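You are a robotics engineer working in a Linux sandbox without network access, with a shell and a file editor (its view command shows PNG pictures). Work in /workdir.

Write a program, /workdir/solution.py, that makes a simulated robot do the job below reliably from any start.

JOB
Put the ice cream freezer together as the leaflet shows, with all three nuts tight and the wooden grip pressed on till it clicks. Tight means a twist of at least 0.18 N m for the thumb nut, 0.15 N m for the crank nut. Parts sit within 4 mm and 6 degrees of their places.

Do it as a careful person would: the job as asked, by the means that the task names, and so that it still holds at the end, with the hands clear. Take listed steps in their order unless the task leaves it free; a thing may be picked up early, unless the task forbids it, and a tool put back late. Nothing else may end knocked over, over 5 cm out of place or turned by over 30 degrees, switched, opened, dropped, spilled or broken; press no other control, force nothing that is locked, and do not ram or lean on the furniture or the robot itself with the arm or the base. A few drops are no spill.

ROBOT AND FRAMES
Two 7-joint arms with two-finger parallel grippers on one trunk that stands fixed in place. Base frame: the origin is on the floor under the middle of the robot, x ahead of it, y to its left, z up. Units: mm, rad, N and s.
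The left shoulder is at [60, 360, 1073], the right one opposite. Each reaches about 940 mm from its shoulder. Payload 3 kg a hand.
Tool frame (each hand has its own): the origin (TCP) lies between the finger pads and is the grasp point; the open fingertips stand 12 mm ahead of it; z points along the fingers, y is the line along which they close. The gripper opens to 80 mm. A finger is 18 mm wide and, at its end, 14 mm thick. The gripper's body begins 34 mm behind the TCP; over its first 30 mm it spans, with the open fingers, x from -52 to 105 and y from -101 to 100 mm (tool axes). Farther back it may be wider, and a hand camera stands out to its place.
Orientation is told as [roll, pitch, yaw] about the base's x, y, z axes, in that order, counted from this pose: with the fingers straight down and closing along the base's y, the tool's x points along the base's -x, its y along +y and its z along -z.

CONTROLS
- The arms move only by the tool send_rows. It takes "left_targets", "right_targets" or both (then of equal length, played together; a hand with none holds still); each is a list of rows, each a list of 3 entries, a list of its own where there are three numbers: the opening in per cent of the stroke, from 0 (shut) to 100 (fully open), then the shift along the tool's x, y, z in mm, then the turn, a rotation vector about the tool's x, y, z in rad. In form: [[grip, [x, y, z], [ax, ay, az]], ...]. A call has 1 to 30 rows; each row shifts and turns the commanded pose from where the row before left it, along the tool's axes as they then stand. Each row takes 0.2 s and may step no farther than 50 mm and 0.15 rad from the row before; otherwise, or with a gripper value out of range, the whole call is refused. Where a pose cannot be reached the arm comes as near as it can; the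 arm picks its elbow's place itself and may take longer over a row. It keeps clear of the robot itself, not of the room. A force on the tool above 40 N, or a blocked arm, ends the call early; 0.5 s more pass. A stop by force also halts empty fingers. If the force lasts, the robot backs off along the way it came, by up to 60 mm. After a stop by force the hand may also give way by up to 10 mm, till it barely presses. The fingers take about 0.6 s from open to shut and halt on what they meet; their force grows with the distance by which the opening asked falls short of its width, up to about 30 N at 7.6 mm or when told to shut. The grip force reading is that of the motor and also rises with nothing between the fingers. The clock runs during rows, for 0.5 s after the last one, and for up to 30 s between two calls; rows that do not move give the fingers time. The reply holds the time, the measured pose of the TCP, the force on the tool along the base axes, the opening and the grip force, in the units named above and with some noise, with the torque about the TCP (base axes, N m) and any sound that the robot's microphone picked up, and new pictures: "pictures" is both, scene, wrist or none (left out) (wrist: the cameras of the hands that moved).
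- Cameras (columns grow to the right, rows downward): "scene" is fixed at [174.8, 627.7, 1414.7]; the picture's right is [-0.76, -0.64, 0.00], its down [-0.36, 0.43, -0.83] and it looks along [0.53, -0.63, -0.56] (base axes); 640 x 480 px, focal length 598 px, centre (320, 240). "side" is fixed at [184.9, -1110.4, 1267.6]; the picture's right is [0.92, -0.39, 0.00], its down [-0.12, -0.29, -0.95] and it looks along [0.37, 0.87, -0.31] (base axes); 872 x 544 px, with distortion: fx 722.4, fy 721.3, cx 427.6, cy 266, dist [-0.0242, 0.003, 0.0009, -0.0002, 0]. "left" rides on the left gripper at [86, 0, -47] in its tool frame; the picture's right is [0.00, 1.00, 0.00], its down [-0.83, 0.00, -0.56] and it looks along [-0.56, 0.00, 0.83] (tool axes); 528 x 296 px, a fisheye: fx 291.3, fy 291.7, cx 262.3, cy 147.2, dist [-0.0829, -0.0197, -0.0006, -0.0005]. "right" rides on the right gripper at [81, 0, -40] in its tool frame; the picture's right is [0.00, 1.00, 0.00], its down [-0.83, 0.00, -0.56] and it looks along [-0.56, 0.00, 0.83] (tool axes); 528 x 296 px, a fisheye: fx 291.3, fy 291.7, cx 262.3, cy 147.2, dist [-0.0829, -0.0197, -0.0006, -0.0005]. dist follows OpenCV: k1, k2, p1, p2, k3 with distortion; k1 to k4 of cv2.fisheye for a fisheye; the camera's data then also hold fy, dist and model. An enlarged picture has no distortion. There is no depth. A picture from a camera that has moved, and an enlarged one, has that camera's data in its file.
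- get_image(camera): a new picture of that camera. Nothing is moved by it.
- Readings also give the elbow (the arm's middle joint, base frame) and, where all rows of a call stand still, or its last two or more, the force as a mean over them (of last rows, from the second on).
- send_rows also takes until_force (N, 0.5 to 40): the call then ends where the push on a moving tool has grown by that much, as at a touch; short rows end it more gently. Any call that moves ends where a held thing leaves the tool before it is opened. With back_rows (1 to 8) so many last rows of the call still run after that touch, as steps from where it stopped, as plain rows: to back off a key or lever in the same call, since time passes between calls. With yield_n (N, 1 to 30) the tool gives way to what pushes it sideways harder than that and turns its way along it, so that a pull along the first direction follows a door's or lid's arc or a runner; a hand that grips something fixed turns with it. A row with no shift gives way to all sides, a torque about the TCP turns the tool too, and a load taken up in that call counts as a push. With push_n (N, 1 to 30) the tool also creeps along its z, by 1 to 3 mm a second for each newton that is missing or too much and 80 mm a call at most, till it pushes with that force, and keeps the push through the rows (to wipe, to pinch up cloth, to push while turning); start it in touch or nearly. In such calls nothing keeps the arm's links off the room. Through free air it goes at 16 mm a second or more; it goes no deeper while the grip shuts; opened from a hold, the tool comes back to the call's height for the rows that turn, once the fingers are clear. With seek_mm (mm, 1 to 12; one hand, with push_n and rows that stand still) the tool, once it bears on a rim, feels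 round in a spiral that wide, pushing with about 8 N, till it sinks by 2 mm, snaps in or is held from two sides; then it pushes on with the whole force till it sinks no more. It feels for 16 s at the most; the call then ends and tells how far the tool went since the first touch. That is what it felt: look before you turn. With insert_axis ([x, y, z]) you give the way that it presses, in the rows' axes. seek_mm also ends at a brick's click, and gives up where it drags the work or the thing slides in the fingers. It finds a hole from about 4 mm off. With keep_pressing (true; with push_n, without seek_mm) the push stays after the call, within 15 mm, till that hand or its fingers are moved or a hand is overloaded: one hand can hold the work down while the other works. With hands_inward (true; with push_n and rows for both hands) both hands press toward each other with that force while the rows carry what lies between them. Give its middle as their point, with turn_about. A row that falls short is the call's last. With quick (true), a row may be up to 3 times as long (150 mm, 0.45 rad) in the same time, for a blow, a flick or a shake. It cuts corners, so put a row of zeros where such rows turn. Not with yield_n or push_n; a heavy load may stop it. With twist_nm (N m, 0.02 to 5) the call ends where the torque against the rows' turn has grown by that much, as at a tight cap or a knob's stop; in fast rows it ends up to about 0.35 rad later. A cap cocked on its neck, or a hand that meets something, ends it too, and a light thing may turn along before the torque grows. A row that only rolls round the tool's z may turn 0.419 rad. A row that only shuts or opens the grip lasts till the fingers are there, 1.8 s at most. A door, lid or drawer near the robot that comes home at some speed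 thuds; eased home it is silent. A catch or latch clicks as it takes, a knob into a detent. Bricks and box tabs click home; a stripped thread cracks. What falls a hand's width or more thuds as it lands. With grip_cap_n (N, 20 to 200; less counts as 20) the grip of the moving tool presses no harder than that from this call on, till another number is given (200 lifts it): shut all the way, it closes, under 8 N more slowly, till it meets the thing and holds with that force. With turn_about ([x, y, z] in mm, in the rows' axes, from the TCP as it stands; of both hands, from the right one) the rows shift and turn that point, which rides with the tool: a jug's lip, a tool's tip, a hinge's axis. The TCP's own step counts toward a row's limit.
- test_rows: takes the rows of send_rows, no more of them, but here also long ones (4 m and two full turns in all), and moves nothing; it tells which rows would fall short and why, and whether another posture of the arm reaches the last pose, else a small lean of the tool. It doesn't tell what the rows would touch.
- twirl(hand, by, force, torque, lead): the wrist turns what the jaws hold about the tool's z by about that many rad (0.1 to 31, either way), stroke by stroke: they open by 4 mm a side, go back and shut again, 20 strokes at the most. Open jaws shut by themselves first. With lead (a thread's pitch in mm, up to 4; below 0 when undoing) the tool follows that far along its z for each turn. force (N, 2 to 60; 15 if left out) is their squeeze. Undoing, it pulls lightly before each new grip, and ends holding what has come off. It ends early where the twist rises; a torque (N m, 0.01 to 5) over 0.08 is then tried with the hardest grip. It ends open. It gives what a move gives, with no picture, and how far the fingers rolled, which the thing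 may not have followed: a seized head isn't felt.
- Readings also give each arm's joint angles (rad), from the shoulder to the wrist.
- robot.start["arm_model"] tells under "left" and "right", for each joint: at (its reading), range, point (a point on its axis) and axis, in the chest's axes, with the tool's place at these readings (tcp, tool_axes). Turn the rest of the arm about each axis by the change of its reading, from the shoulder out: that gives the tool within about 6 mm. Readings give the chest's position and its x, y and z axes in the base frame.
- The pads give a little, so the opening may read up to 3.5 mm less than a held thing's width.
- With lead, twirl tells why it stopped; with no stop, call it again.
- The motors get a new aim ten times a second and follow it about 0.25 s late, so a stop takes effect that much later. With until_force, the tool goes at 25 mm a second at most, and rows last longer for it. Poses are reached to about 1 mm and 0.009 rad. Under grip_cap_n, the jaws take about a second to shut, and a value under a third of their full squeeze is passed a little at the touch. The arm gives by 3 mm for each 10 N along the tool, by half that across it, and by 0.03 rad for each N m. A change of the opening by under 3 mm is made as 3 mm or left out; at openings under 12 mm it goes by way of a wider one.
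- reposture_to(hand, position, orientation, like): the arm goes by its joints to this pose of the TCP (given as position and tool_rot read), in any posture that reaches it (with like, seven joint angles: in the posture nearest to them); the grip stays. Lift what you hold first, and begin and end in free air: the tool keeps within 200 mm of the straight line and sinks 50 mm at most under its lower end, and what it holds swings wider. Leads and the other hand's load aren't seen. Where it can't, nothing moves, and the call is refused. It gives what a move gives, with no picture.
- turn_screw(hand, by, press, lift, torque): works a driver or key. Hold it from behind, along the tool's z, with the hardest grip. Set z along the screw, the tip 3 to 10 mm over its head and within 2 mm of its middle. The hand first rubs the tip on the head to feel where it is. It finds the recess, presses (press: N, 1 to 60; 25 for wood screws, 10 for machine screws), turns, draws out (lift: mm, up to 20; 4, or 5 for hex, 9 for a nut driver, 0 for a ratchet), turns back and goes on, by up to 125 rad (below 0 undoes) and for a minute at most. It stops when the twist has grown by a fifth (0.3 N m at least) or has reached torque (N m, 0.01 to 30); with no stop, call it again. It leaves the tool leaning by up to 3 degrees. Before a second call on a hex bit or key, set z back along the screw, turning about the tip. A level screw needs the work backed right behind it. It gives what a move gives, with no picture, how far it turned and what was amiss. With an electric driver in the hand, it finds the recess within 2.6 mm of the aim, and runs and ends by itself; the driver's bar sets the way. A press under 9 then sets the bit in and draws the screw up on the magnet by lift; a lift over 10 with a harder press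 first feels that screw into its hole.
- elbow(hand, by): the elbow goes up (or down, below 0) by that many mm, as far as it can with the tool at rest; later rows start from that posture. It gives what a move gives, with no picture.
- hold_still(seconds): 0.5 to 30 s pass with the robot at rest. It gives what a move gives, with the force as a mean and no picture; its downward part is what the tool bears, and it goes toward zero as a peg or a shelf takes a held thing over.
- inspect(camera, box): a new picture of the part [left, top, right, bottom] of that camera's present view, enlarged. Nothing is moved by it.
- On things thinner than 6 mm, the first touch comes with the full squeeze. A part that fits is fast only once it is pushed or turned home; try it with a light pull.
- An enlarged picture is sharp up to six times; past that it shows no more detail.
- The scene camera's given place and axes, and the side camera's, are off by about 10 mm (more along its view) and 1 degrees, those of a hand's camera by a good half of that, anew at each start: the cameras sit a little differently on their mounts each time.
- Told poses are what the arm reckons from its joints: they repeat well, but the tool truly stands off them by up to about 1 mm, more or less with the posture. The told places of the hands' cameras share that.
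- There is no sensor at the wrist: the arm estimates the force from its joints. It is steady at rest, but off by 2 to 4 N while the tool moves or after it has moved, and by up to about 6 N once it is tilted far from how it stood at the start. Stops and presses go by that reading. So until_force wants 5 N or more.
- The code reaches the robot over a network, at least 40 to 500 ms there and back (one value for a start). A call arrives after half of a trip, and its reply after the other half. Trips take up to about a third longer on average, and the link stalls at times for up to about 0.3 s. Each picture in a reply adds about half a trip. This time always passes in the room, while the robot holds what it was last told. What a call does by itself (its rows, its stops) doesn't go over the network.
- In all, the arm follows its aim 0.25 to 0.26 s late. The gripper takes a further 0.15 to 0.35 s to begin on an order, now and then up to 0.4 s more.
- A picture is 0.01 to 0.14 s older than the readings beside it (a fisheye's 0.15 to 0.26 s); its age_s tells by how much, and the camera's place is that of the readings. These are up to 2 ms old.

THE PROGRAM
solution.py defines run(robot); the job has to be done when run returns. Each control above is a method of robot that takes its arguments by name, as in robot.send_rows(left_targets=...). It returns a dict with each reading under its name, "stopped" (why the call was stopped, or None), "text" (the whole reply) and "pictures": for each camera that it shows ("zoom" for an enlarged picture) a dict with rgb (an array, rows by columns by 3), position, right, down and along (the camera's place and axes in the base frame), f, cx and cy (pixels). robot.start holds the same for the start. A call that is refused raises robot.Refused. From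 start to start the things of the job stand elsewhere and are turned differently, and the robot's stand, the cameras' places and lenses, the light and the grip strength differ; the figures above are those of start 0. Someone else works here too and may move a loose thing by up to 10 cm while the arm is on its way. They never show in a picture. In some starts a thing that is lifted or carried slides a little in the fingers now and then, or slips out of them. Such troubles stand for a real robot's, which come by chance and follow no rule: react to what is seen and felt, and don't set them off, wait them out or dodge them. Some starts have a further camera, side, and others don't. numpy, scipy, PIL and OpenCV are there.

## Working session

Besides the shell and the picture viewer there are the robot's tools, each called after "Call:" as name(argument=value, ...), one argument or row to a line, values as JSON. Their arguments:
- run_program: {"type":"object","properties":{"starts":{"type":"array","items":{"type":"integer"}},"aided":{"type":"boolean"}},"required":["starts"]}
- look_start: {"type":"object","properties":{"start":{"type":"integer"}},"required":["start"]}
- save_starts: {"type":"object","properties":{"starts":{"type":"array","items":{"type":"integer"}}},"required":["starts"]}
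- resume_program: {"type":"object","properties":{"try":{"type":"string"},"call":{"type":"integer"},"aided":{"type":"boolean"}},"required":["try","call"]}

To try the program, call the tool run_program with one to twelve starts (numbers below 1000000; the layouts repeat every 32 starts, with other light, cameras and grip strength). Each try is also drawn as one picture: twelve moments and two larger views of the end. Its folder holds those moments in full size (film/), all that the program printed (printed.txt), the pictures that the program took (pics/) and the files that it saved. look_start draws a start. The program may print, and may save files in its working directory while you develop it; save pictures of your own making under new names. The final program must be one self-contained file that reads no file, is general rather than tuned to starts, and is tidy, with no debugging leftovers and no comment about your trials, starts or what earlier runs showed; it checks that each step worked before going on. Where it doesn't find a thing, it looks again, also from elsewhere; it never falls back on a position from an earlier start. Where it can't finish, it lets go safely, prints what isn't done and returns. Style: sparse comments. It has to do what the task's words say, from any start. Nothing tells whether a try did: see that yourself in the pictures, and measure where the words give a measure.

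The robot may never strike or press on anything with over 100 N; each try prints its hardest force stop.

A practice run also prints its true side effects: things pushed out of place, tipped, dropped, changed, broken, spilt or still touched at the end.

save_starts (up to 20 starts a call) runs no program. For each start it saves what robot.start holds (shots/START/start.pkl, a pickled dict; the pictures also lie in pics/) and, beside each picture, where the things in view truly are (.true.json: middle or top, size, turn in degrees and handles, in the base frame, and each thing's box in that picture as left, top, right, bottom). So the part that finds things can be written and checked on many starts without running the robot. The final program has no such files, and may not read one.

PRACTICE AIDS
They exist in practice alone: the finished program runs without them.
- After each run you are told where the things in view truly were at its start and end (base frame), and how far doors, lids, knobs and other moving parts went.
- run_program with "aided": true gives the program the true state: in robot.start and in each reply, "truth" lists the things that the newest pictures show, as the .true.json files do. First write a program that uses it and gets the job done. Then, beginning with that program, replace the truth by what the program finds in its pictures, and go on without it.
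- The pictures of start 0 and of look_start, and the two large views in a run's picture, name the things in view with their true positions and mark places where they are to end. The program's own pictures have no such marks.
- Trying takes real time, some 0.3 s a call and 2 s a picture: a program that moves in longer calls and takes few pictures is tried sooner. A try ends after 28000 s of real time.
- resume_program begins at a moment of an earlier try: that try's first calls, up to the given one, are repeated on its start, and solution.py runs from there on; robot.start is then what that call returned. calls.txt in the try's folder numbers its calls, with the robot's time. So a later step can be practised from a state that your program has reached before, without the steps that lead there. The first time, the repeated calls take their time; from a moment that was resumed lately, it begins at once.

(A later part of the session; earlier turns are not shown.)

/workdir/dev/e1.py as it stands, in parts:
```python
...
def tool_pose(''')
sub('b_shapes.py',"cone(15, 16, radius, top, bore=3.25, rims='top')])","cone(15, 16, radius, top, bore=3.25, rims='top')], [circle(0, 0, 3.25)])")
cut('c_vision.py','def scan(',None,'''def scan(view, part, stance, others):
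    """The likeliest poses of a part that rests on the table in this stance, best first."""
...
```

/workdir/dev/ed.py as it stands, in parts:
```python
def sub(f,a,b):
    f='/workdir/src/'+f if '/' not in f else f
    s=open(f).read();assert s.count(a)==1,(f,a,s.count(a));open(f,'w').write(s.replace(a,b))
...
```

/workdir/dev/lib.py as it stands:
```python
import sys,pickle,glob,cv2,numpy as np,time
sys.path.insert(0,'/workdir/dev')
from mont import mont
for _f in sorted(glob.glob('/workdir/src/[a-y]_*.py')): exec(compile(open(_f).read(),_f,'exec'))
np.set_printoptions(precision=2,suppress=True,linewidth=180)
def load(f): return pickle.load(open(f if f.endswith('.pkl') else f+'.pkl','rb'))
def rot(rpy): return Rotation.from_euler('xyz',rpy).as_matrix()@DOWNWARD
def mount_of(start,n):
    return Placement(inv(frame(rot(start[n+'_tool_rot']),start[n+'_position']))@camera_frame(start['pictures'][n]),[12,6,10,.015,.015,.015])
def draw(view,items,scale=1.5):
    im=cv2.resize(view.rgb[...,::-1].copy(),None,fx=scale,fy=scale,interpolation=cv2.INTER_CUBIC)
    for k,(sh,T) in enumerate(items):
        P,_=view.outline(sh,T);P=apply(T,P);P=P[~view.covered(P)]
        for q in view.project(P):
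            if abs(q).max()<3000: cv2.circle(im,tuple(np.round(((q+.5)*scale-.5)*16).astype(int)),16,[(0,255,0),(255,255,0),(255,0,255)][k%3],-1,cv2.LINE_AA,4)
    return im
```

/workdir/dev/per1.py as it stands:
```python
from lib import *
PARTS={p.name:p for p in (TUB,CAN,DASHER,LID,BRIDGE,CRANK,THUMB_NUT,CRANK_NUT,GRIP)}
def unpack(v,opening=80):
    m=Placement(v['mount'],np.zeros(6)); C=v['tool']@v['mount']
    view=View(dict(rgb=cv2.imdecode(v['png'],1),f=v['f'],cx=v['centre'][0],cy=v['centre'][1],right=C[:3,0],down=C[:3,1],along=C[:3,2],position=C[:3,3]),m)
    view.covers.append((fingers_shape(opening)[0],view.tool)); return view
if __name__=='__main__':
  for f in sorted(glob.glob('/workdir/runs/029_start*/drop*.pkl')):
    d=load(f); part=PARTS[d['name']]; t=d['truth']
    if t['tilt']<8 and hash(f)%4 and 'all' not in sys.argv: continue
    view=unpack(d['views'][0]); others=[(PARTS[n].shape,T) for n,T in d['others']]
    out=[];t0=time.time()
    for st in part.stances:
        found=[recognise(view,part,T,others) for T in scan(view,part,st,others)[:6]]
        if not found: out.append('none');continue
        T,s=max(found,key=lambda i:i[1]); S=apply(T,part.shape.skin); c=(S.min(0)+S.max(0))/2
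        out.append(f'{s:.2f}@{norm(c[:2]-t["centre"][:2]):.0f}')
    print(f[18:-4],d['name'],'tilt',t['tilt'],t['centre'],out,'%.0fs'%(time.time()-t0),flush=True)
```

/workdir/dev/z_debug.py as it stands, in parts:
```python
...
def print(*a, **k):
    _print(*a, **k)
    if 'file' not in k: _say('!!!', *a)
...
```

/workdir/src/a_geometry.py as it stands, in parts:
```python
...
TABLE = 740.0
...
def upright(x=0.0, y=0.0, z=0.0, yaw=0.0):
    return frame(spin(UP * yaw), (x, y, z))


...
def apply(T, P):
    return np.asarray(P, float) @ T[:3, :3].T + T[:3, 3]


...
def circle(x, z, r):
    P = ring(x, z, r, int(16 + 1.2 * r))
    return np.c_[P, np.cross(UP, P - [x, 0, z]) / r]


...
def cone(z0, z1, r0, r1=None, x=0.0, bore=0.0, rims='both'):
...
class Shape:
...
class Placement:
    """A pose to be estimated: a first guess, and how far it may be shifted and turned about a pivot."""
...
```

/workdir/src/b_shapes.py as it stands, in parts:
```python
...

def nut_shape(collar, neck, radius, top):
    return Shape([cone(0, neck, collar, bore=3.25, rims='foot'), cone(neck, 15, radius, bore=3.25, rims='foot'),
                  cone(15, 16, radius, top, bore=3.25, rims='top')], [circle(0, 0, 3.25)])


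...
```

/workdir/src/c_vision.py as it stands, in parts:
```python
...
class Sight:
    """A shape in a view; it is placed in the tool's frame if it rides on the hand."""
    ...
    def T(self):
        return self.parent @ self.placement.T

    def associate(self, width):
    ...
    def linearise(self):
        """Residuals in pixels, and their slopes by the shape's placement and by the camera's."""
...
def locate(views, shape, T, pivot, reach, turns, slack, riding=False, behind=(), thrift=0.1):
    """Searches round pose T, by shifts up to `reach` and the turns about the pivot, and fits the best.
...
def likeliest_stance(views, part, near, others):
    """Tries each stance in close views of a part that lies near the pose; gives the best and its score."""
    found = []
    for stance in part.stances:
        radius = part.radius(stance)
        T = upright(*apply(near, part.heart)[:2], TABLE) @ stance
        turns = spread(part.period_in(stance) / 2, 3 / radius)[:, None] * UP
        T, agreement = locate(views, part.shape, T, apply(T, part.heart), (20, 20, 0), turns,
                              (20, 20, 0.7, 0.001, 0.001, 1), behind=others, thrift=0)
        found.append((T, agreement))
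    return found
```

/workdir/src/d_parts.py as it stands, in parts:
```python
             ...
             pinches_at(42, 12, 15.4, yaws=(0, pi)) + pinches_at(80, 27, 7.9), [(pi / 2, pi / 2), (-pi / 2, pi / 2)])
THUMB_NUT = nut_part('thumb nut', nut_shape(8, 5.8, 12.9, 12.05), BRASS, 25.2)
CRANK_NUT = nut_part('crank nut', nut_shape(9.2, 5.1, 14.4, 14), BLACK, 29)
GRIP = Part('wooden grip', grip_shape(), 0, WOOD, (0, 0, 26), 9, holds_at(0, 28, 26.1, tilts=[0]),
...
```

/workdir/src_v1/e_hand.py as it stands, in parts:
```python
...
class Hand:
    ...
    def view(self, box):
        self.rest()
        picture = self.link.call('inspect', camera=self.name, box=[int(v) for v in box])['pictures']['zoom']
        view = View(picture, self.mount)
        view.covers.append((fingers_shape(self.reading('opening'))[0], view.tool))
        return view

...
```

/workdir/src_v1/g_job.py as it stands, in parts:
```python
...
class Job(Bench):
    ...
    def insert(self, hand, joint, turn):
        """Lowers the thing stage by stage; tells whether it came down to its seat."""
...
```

View /tmp/m.png

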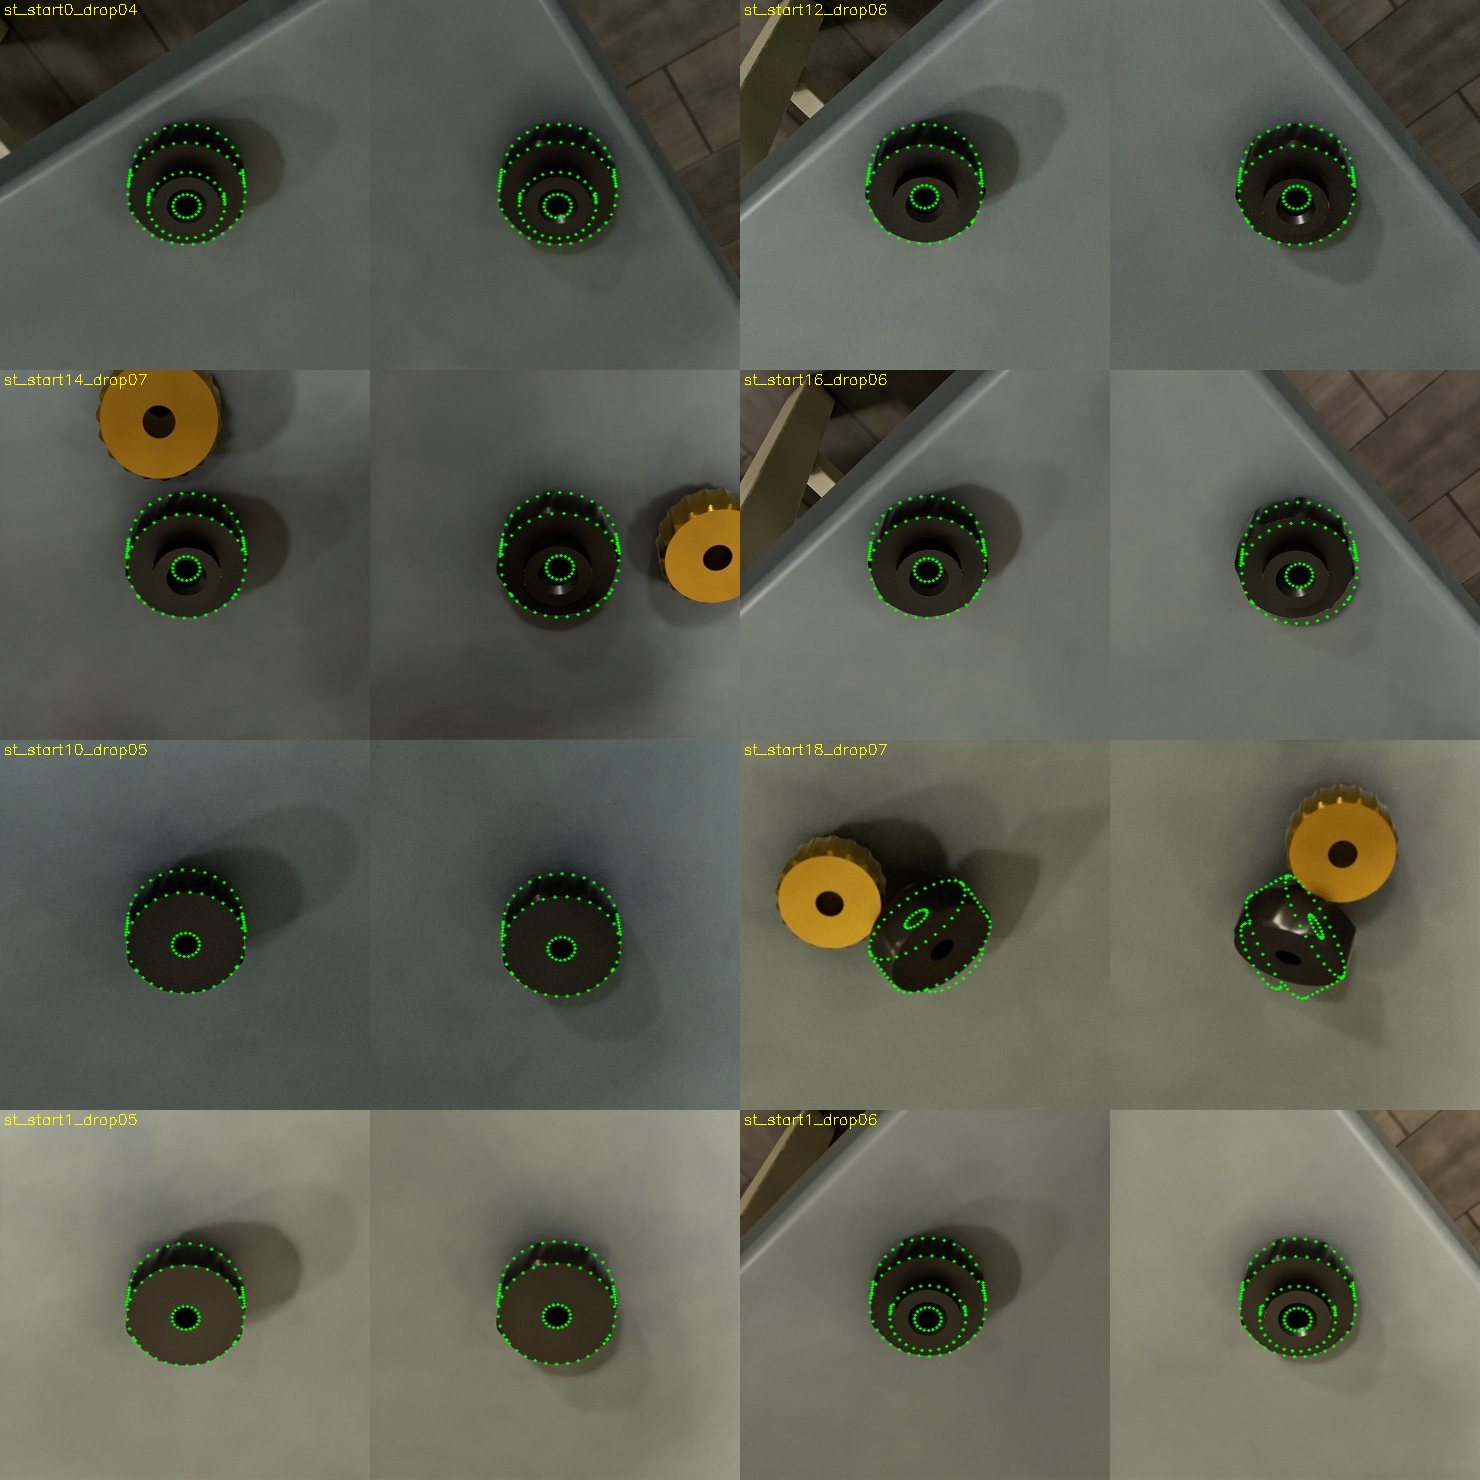

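```bash
cd /workdir/dev; python3 - <<'EOF'
from ed import *
sub('b_shapes.py','[circle(0, 0, 3.25)]','[circle(0, 0, 4.8)]')
sub('b_shapes.py','''def nut_shape(collar, neck, radius, top):
    return Shape([cone(0, neck, collar, bore=3.25, rims='foot'), cone(neck, 15, radius, bore=3.25, rims='foot'),''','''def nut_shape(neck, radius, top):
    return Shape([cone(0, neck, 8, bore=3.25, rims='foot'), cone(neck, 15, radius, bore=3.25, rims='foot'),''')
sub('d_parts.py','nut_shape(8, 5.8,','nut_shape(5.8,')
sub('d_parts.py','nut_shape(9.2, 5.1,','nut_shape(5.5,')
sub('c_vision.py','''        T, agreement = locate(views, part.shape, T, apply(T, part.heart), (20, 20, 0), turns,
                              (20, 20, 0.7, 0.001, 0.001, 1), behind=others, thrift=0)
        found.append((T, agreement))''','''        G, agreement = locate(views, part.shape, T, apply(T, part.heart), (20, 20, 0), turns,
                              (20, 20, 2, 0.001, 0.001, 1), behind=others, thrift=0)
        found.append((G, agreement - 0.1 * max(0, abs(G[2, 3] - T[2, 3]) - 1.5)))''')
EOF
export OMP_NUM_THREADS=1 OPENBLAS_NUM_THREADS=1; (timeout 560 python3 per2.py 0 2 > /tmp/p0 & timeout 560 python3 per2.py 1 2  > /tmp/p1; wait); sort -k2,4 /tmp/p0 /tmp/p1 | grep -v grip
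```

```text
start4/drop04 bridge 0 ['0.91@0', '0.38@17'] 14s 
start9/drop04 bridge 0 ['0.93@1', '0.41@2'] 14s 
start17/drop04 bridge 88 ['0.33@1', '0.85@8'] 15s 
start4/drop05 bridge 88 ['0.40@1', '0.70@18'] 13s 
start3/drop02 can 0 ['0.71@1', '0.23@9'] 4s 
start4/drop03 can 0 ['0.72@1', '0.07@21'] 5s 
start15/drop02 can 0 ['0.77@0', '0.28@18'] 5s 
start9/drop03 can 0 ['0.96@1', '-0.09@20'] 5s 
start3/drop03 can 12 ['0.36@12', '0.06@24'] 4s WRONG
start17/drop03 can 90 ['0.26@29', '0.79@3'] 4s 
start15/drop03 can 90 ['0.28@27', '0.88@0'] 4s 
start1/drop01 crank arm 0 ['0.88@1', '0.44@9', '0.38@1'] 11s 
start10/drop01 crank arm 0 ['0.90@2', '0.16@6', '0.29@4'] 10s 
start12/drop01 crank arm 0 ['0.92@1', '0.39@7', '0.47@4'] 10s 
start14/drop01 crank arm 0 ['0.89@1', '0.38@7', '0.36@1'] 11s 
start16/drop01 crank arm 0 ['0.89@1', '0.45@10', '0.42@7'] 11s 
start18/drop01 crank arm 0 ['0.96@1', '0.24@9', '0.43@2'] 10s 
start14/drop02 crank arm 90 ['0.44@8', '0.75@4', '0.68@13'] 11s 
start0/drop03 crank nut 0 ['0.95@1', '0.53@4', '0.20@1'] 2s 
start1/drop05 crank nut 0 ['0.47@0', '0.43@4', '0.27@0'] 2s 
start10/drop05 crank nut 0 ['0.99@2', '0.65@4', '0.44@1'] 2s 
start12/drop05 crank nut 0 ['0.97@0', '0.61@4', '0.43@1'] 2s 
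start14/drop06 crank nut 0 ['0.95@1', '0.43@5', '0.19@1'] 2s 
start16/drop05 crank nut 0 ['0.87@0', '0.63@4', '0.13@1'] 2s 
start18/drop06 crank nut 0 ['0.99@1', '0.63@6', '0.38@1'] 2s 
start0/drop04 crank nut 180 ['0.46@0', '0.53@3', '0.87@0'] 2s 
start1/drop06 crank nut 180 ['0.50@2', '0.51@3', '0.93@0'] 2s 
start10/drop06 crank nut 180 ['0.62@1', '0.73@3', '0.83@1'] 1s 
start12/drop06 crank nut 180 ['0.55@0', '0.65@3', '0.87@0'] 2s 
start14/drop07 crank nut 180 ['0.61@0', '0.63@2', '0.86@0'] 2s 
start16/drop06 crank nut 180 ['0.56@1', '0.56@2', '0.89@1'] 2s 
start18/drop07 crank nut 36 ['0.56@25', '0.58@1', '0.54@1'] 2s WRONG
start17/drop01 dasher 0 ['0.81@1', '0.32@28'] 10s 
start3/drop01 dasher 0 ['0.83@1', '0.28@23'] 8s 
start12/drop07 dasher 0 ['0.84@1', '0.33@36'] 10s 
start16/drop07 dasher 0 ['0.86@1', '0.29@34'] 10s 
start18/drop08 dasher 0 ['0.86@1', '0.38@33'] 9s 
start4/drop01 dasher 0 ['0.86@1', '0.30@17'] 9s 
start10/drop07 dasher 0 ['0.87@0', '0.36@23'] 9s 
start1/drop07 dasher 0 ['0.87@1', '0.38@49'] 10s 
start9/drop01 dasher 0 ['0.87@1', '0.35@20'] 10s 
start0/drop05 dasher 0 ['0.88@1', '0.38@28'] 10s 
start14/drop08 dasher 0 ['0.89@1', '0.32@10'] 9s 
start10/drop08 dasher 48 ['0.42@26', '0.40@10'] 8s WRONG
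start15/drop01 dasher 90 ['0.00@384', '0.00@415'] 5s WRONG
start9/drop02 dasher 90 ['0.35@15', '0.77@13'] 12s 
start4/drop02 dasher 90 ['0.38@58', '0.76@2'] 10s 
start1/drop08 dasher 90 ['0.39@41', '0.70@14'] 9s 
start17/drop02 dasher 90 ['0.42@33', '0.78@7'] 11s 
start0/drop06 dasher 90 ['0.44@31', '0.78@5'] 10s 
start12/drop08 dasher 90 ['0.45@28', '0.72@3'] 10s 
start14/drop09 dasher 90 ['0.51@36', '0.81@9'] 9s 
start0/drop02 thumb nut 0 ['0.96@1', '0.54@4', '0.30@4'] 2s 
start10/drop04 thumb nut 0 ['0.99@1', '0.73@3', '0.38@4'] 2s 
start14/drop05 thumb nut 0 ['0.97@1', '0.68@2', '0.32@4'] 2s 
start16/drop04 thumb nut 0 ['0.96@1', '0.67@2', '0.30@5'] 1s 
start18/drop04 thumb nut 0 ['0.95@0', '0.51@3', '0.33@4'] 2s 
start1/drop04 thumb nut 90 ['0.65@2', '0.91@2', '0.63@4'] 2s 
start12/drop04 thumb nut 90 ['0.63@2', '0.80@2', '0.56@2'] 2s 
start18/drop05 thumb nut 90 ['0.70@1', '0.94@1', '0.71@1'] 2s 
```

```bash
cd /workdir/dev; cat > /tmp/t.py <<'EOF'
import sys; sys.path.insert(0,'/workdir/dev')
from per1 import *
for f in ['start1/drop05','start1/drop06','start16/drop05','start10/drop06']:
    d=load('/workdir/runs/029_'+f); part=PARTS[d['name']]; t=d['truth']
    views=[unpack(v) for v in d['views'][1:]]
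    for st in part.stances[::2]:
        T=upright(*t['centre'][:2],TABLE)@st
        G,a=locate(views,part.shape,T,apply(T,part.heart),(20,20,0),np.zeros((1,3)),(20,20,2,.001,.001,1),thrift=0)
        ss=[Sight(v,part.shape,Placement(G,np.zeros(6))) for v in views]
        for s in ss: s.associate(2.5); s.linearise()
        print(f,(G-T)[:3,3],round(a,2),[(round(s.agreement,2),round(np.mean(s.weight>0),2),round(s.view.grain,2)) for s in ss])
d=load('/workdir/runs/029_start15/drop01');print(d['truth'])
EOF
python3 /tmp/t.py
```

```text
start1/drop05 [ 0.15 -0.32 -0.34] 0.91 [(np.float64(0.95), np.float64(0.98), 0.07), (np.float64(0.98), np.float64(0.99), 0.07)]
start1/drop05 [ 0.29 -0.35  4.76] 0.43 [(np.float64(0.61), np.float64(0.61), 0.07), (np.float64(0.57), np.float64(0.59), 0.07)]
start1/drop06 [-0.99  1.66 -2.2 ] 0.63 [(np.float64(0.91), np.float64(0.91), 0.08), (np.float64(0.66), np.float64(0.73), 0.08)]
start1/drop06 [ 0.38  0.24 -0.59] 0.92 [(np.float64(0.91), np.float64(0.93), 0.08), (np.float64(0.95), np.float64(0.99), 0.08)]
start16/drop05 [ 0.48 -0.06  0.5 ] 0.85 [(np.float64(0.99), np.float64(0.99), 0.07), (np.float64(0.94), np.float64(0.98), 0.07)]
start16/drop05 [ 0.54 -0.19  5.36] 0.51 [(np.float64(0.55), np.float64(0.57), 0.07), (np.float64(0.58), np.float64(0.6), 0.07)]
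start10/drop06 [-0.85  0.66 -3.98] 0.86 [(np.float64(0.86), np.float64(0.91), 0.11), (np.float64(0.87), np.float64(0.89), 0.11)]
start10/drop06 [-0.65  0.7   0.69] 0.9 [(np.float64(0.96), np.float64(0.97), 0.11), (np.float64(0.95), np.float64(0.97), 0.11)]
{'name': 'dasher', 'centre': [600.0, -10.0, 776.0], 'size': [72.0, 72.0, 182.0], 'yaw': -60.0, 'tilt': 90, 'foot_top_z': [740.0, 812.0], 'handles': [[567.0, -29.0, 776.0]]}
```

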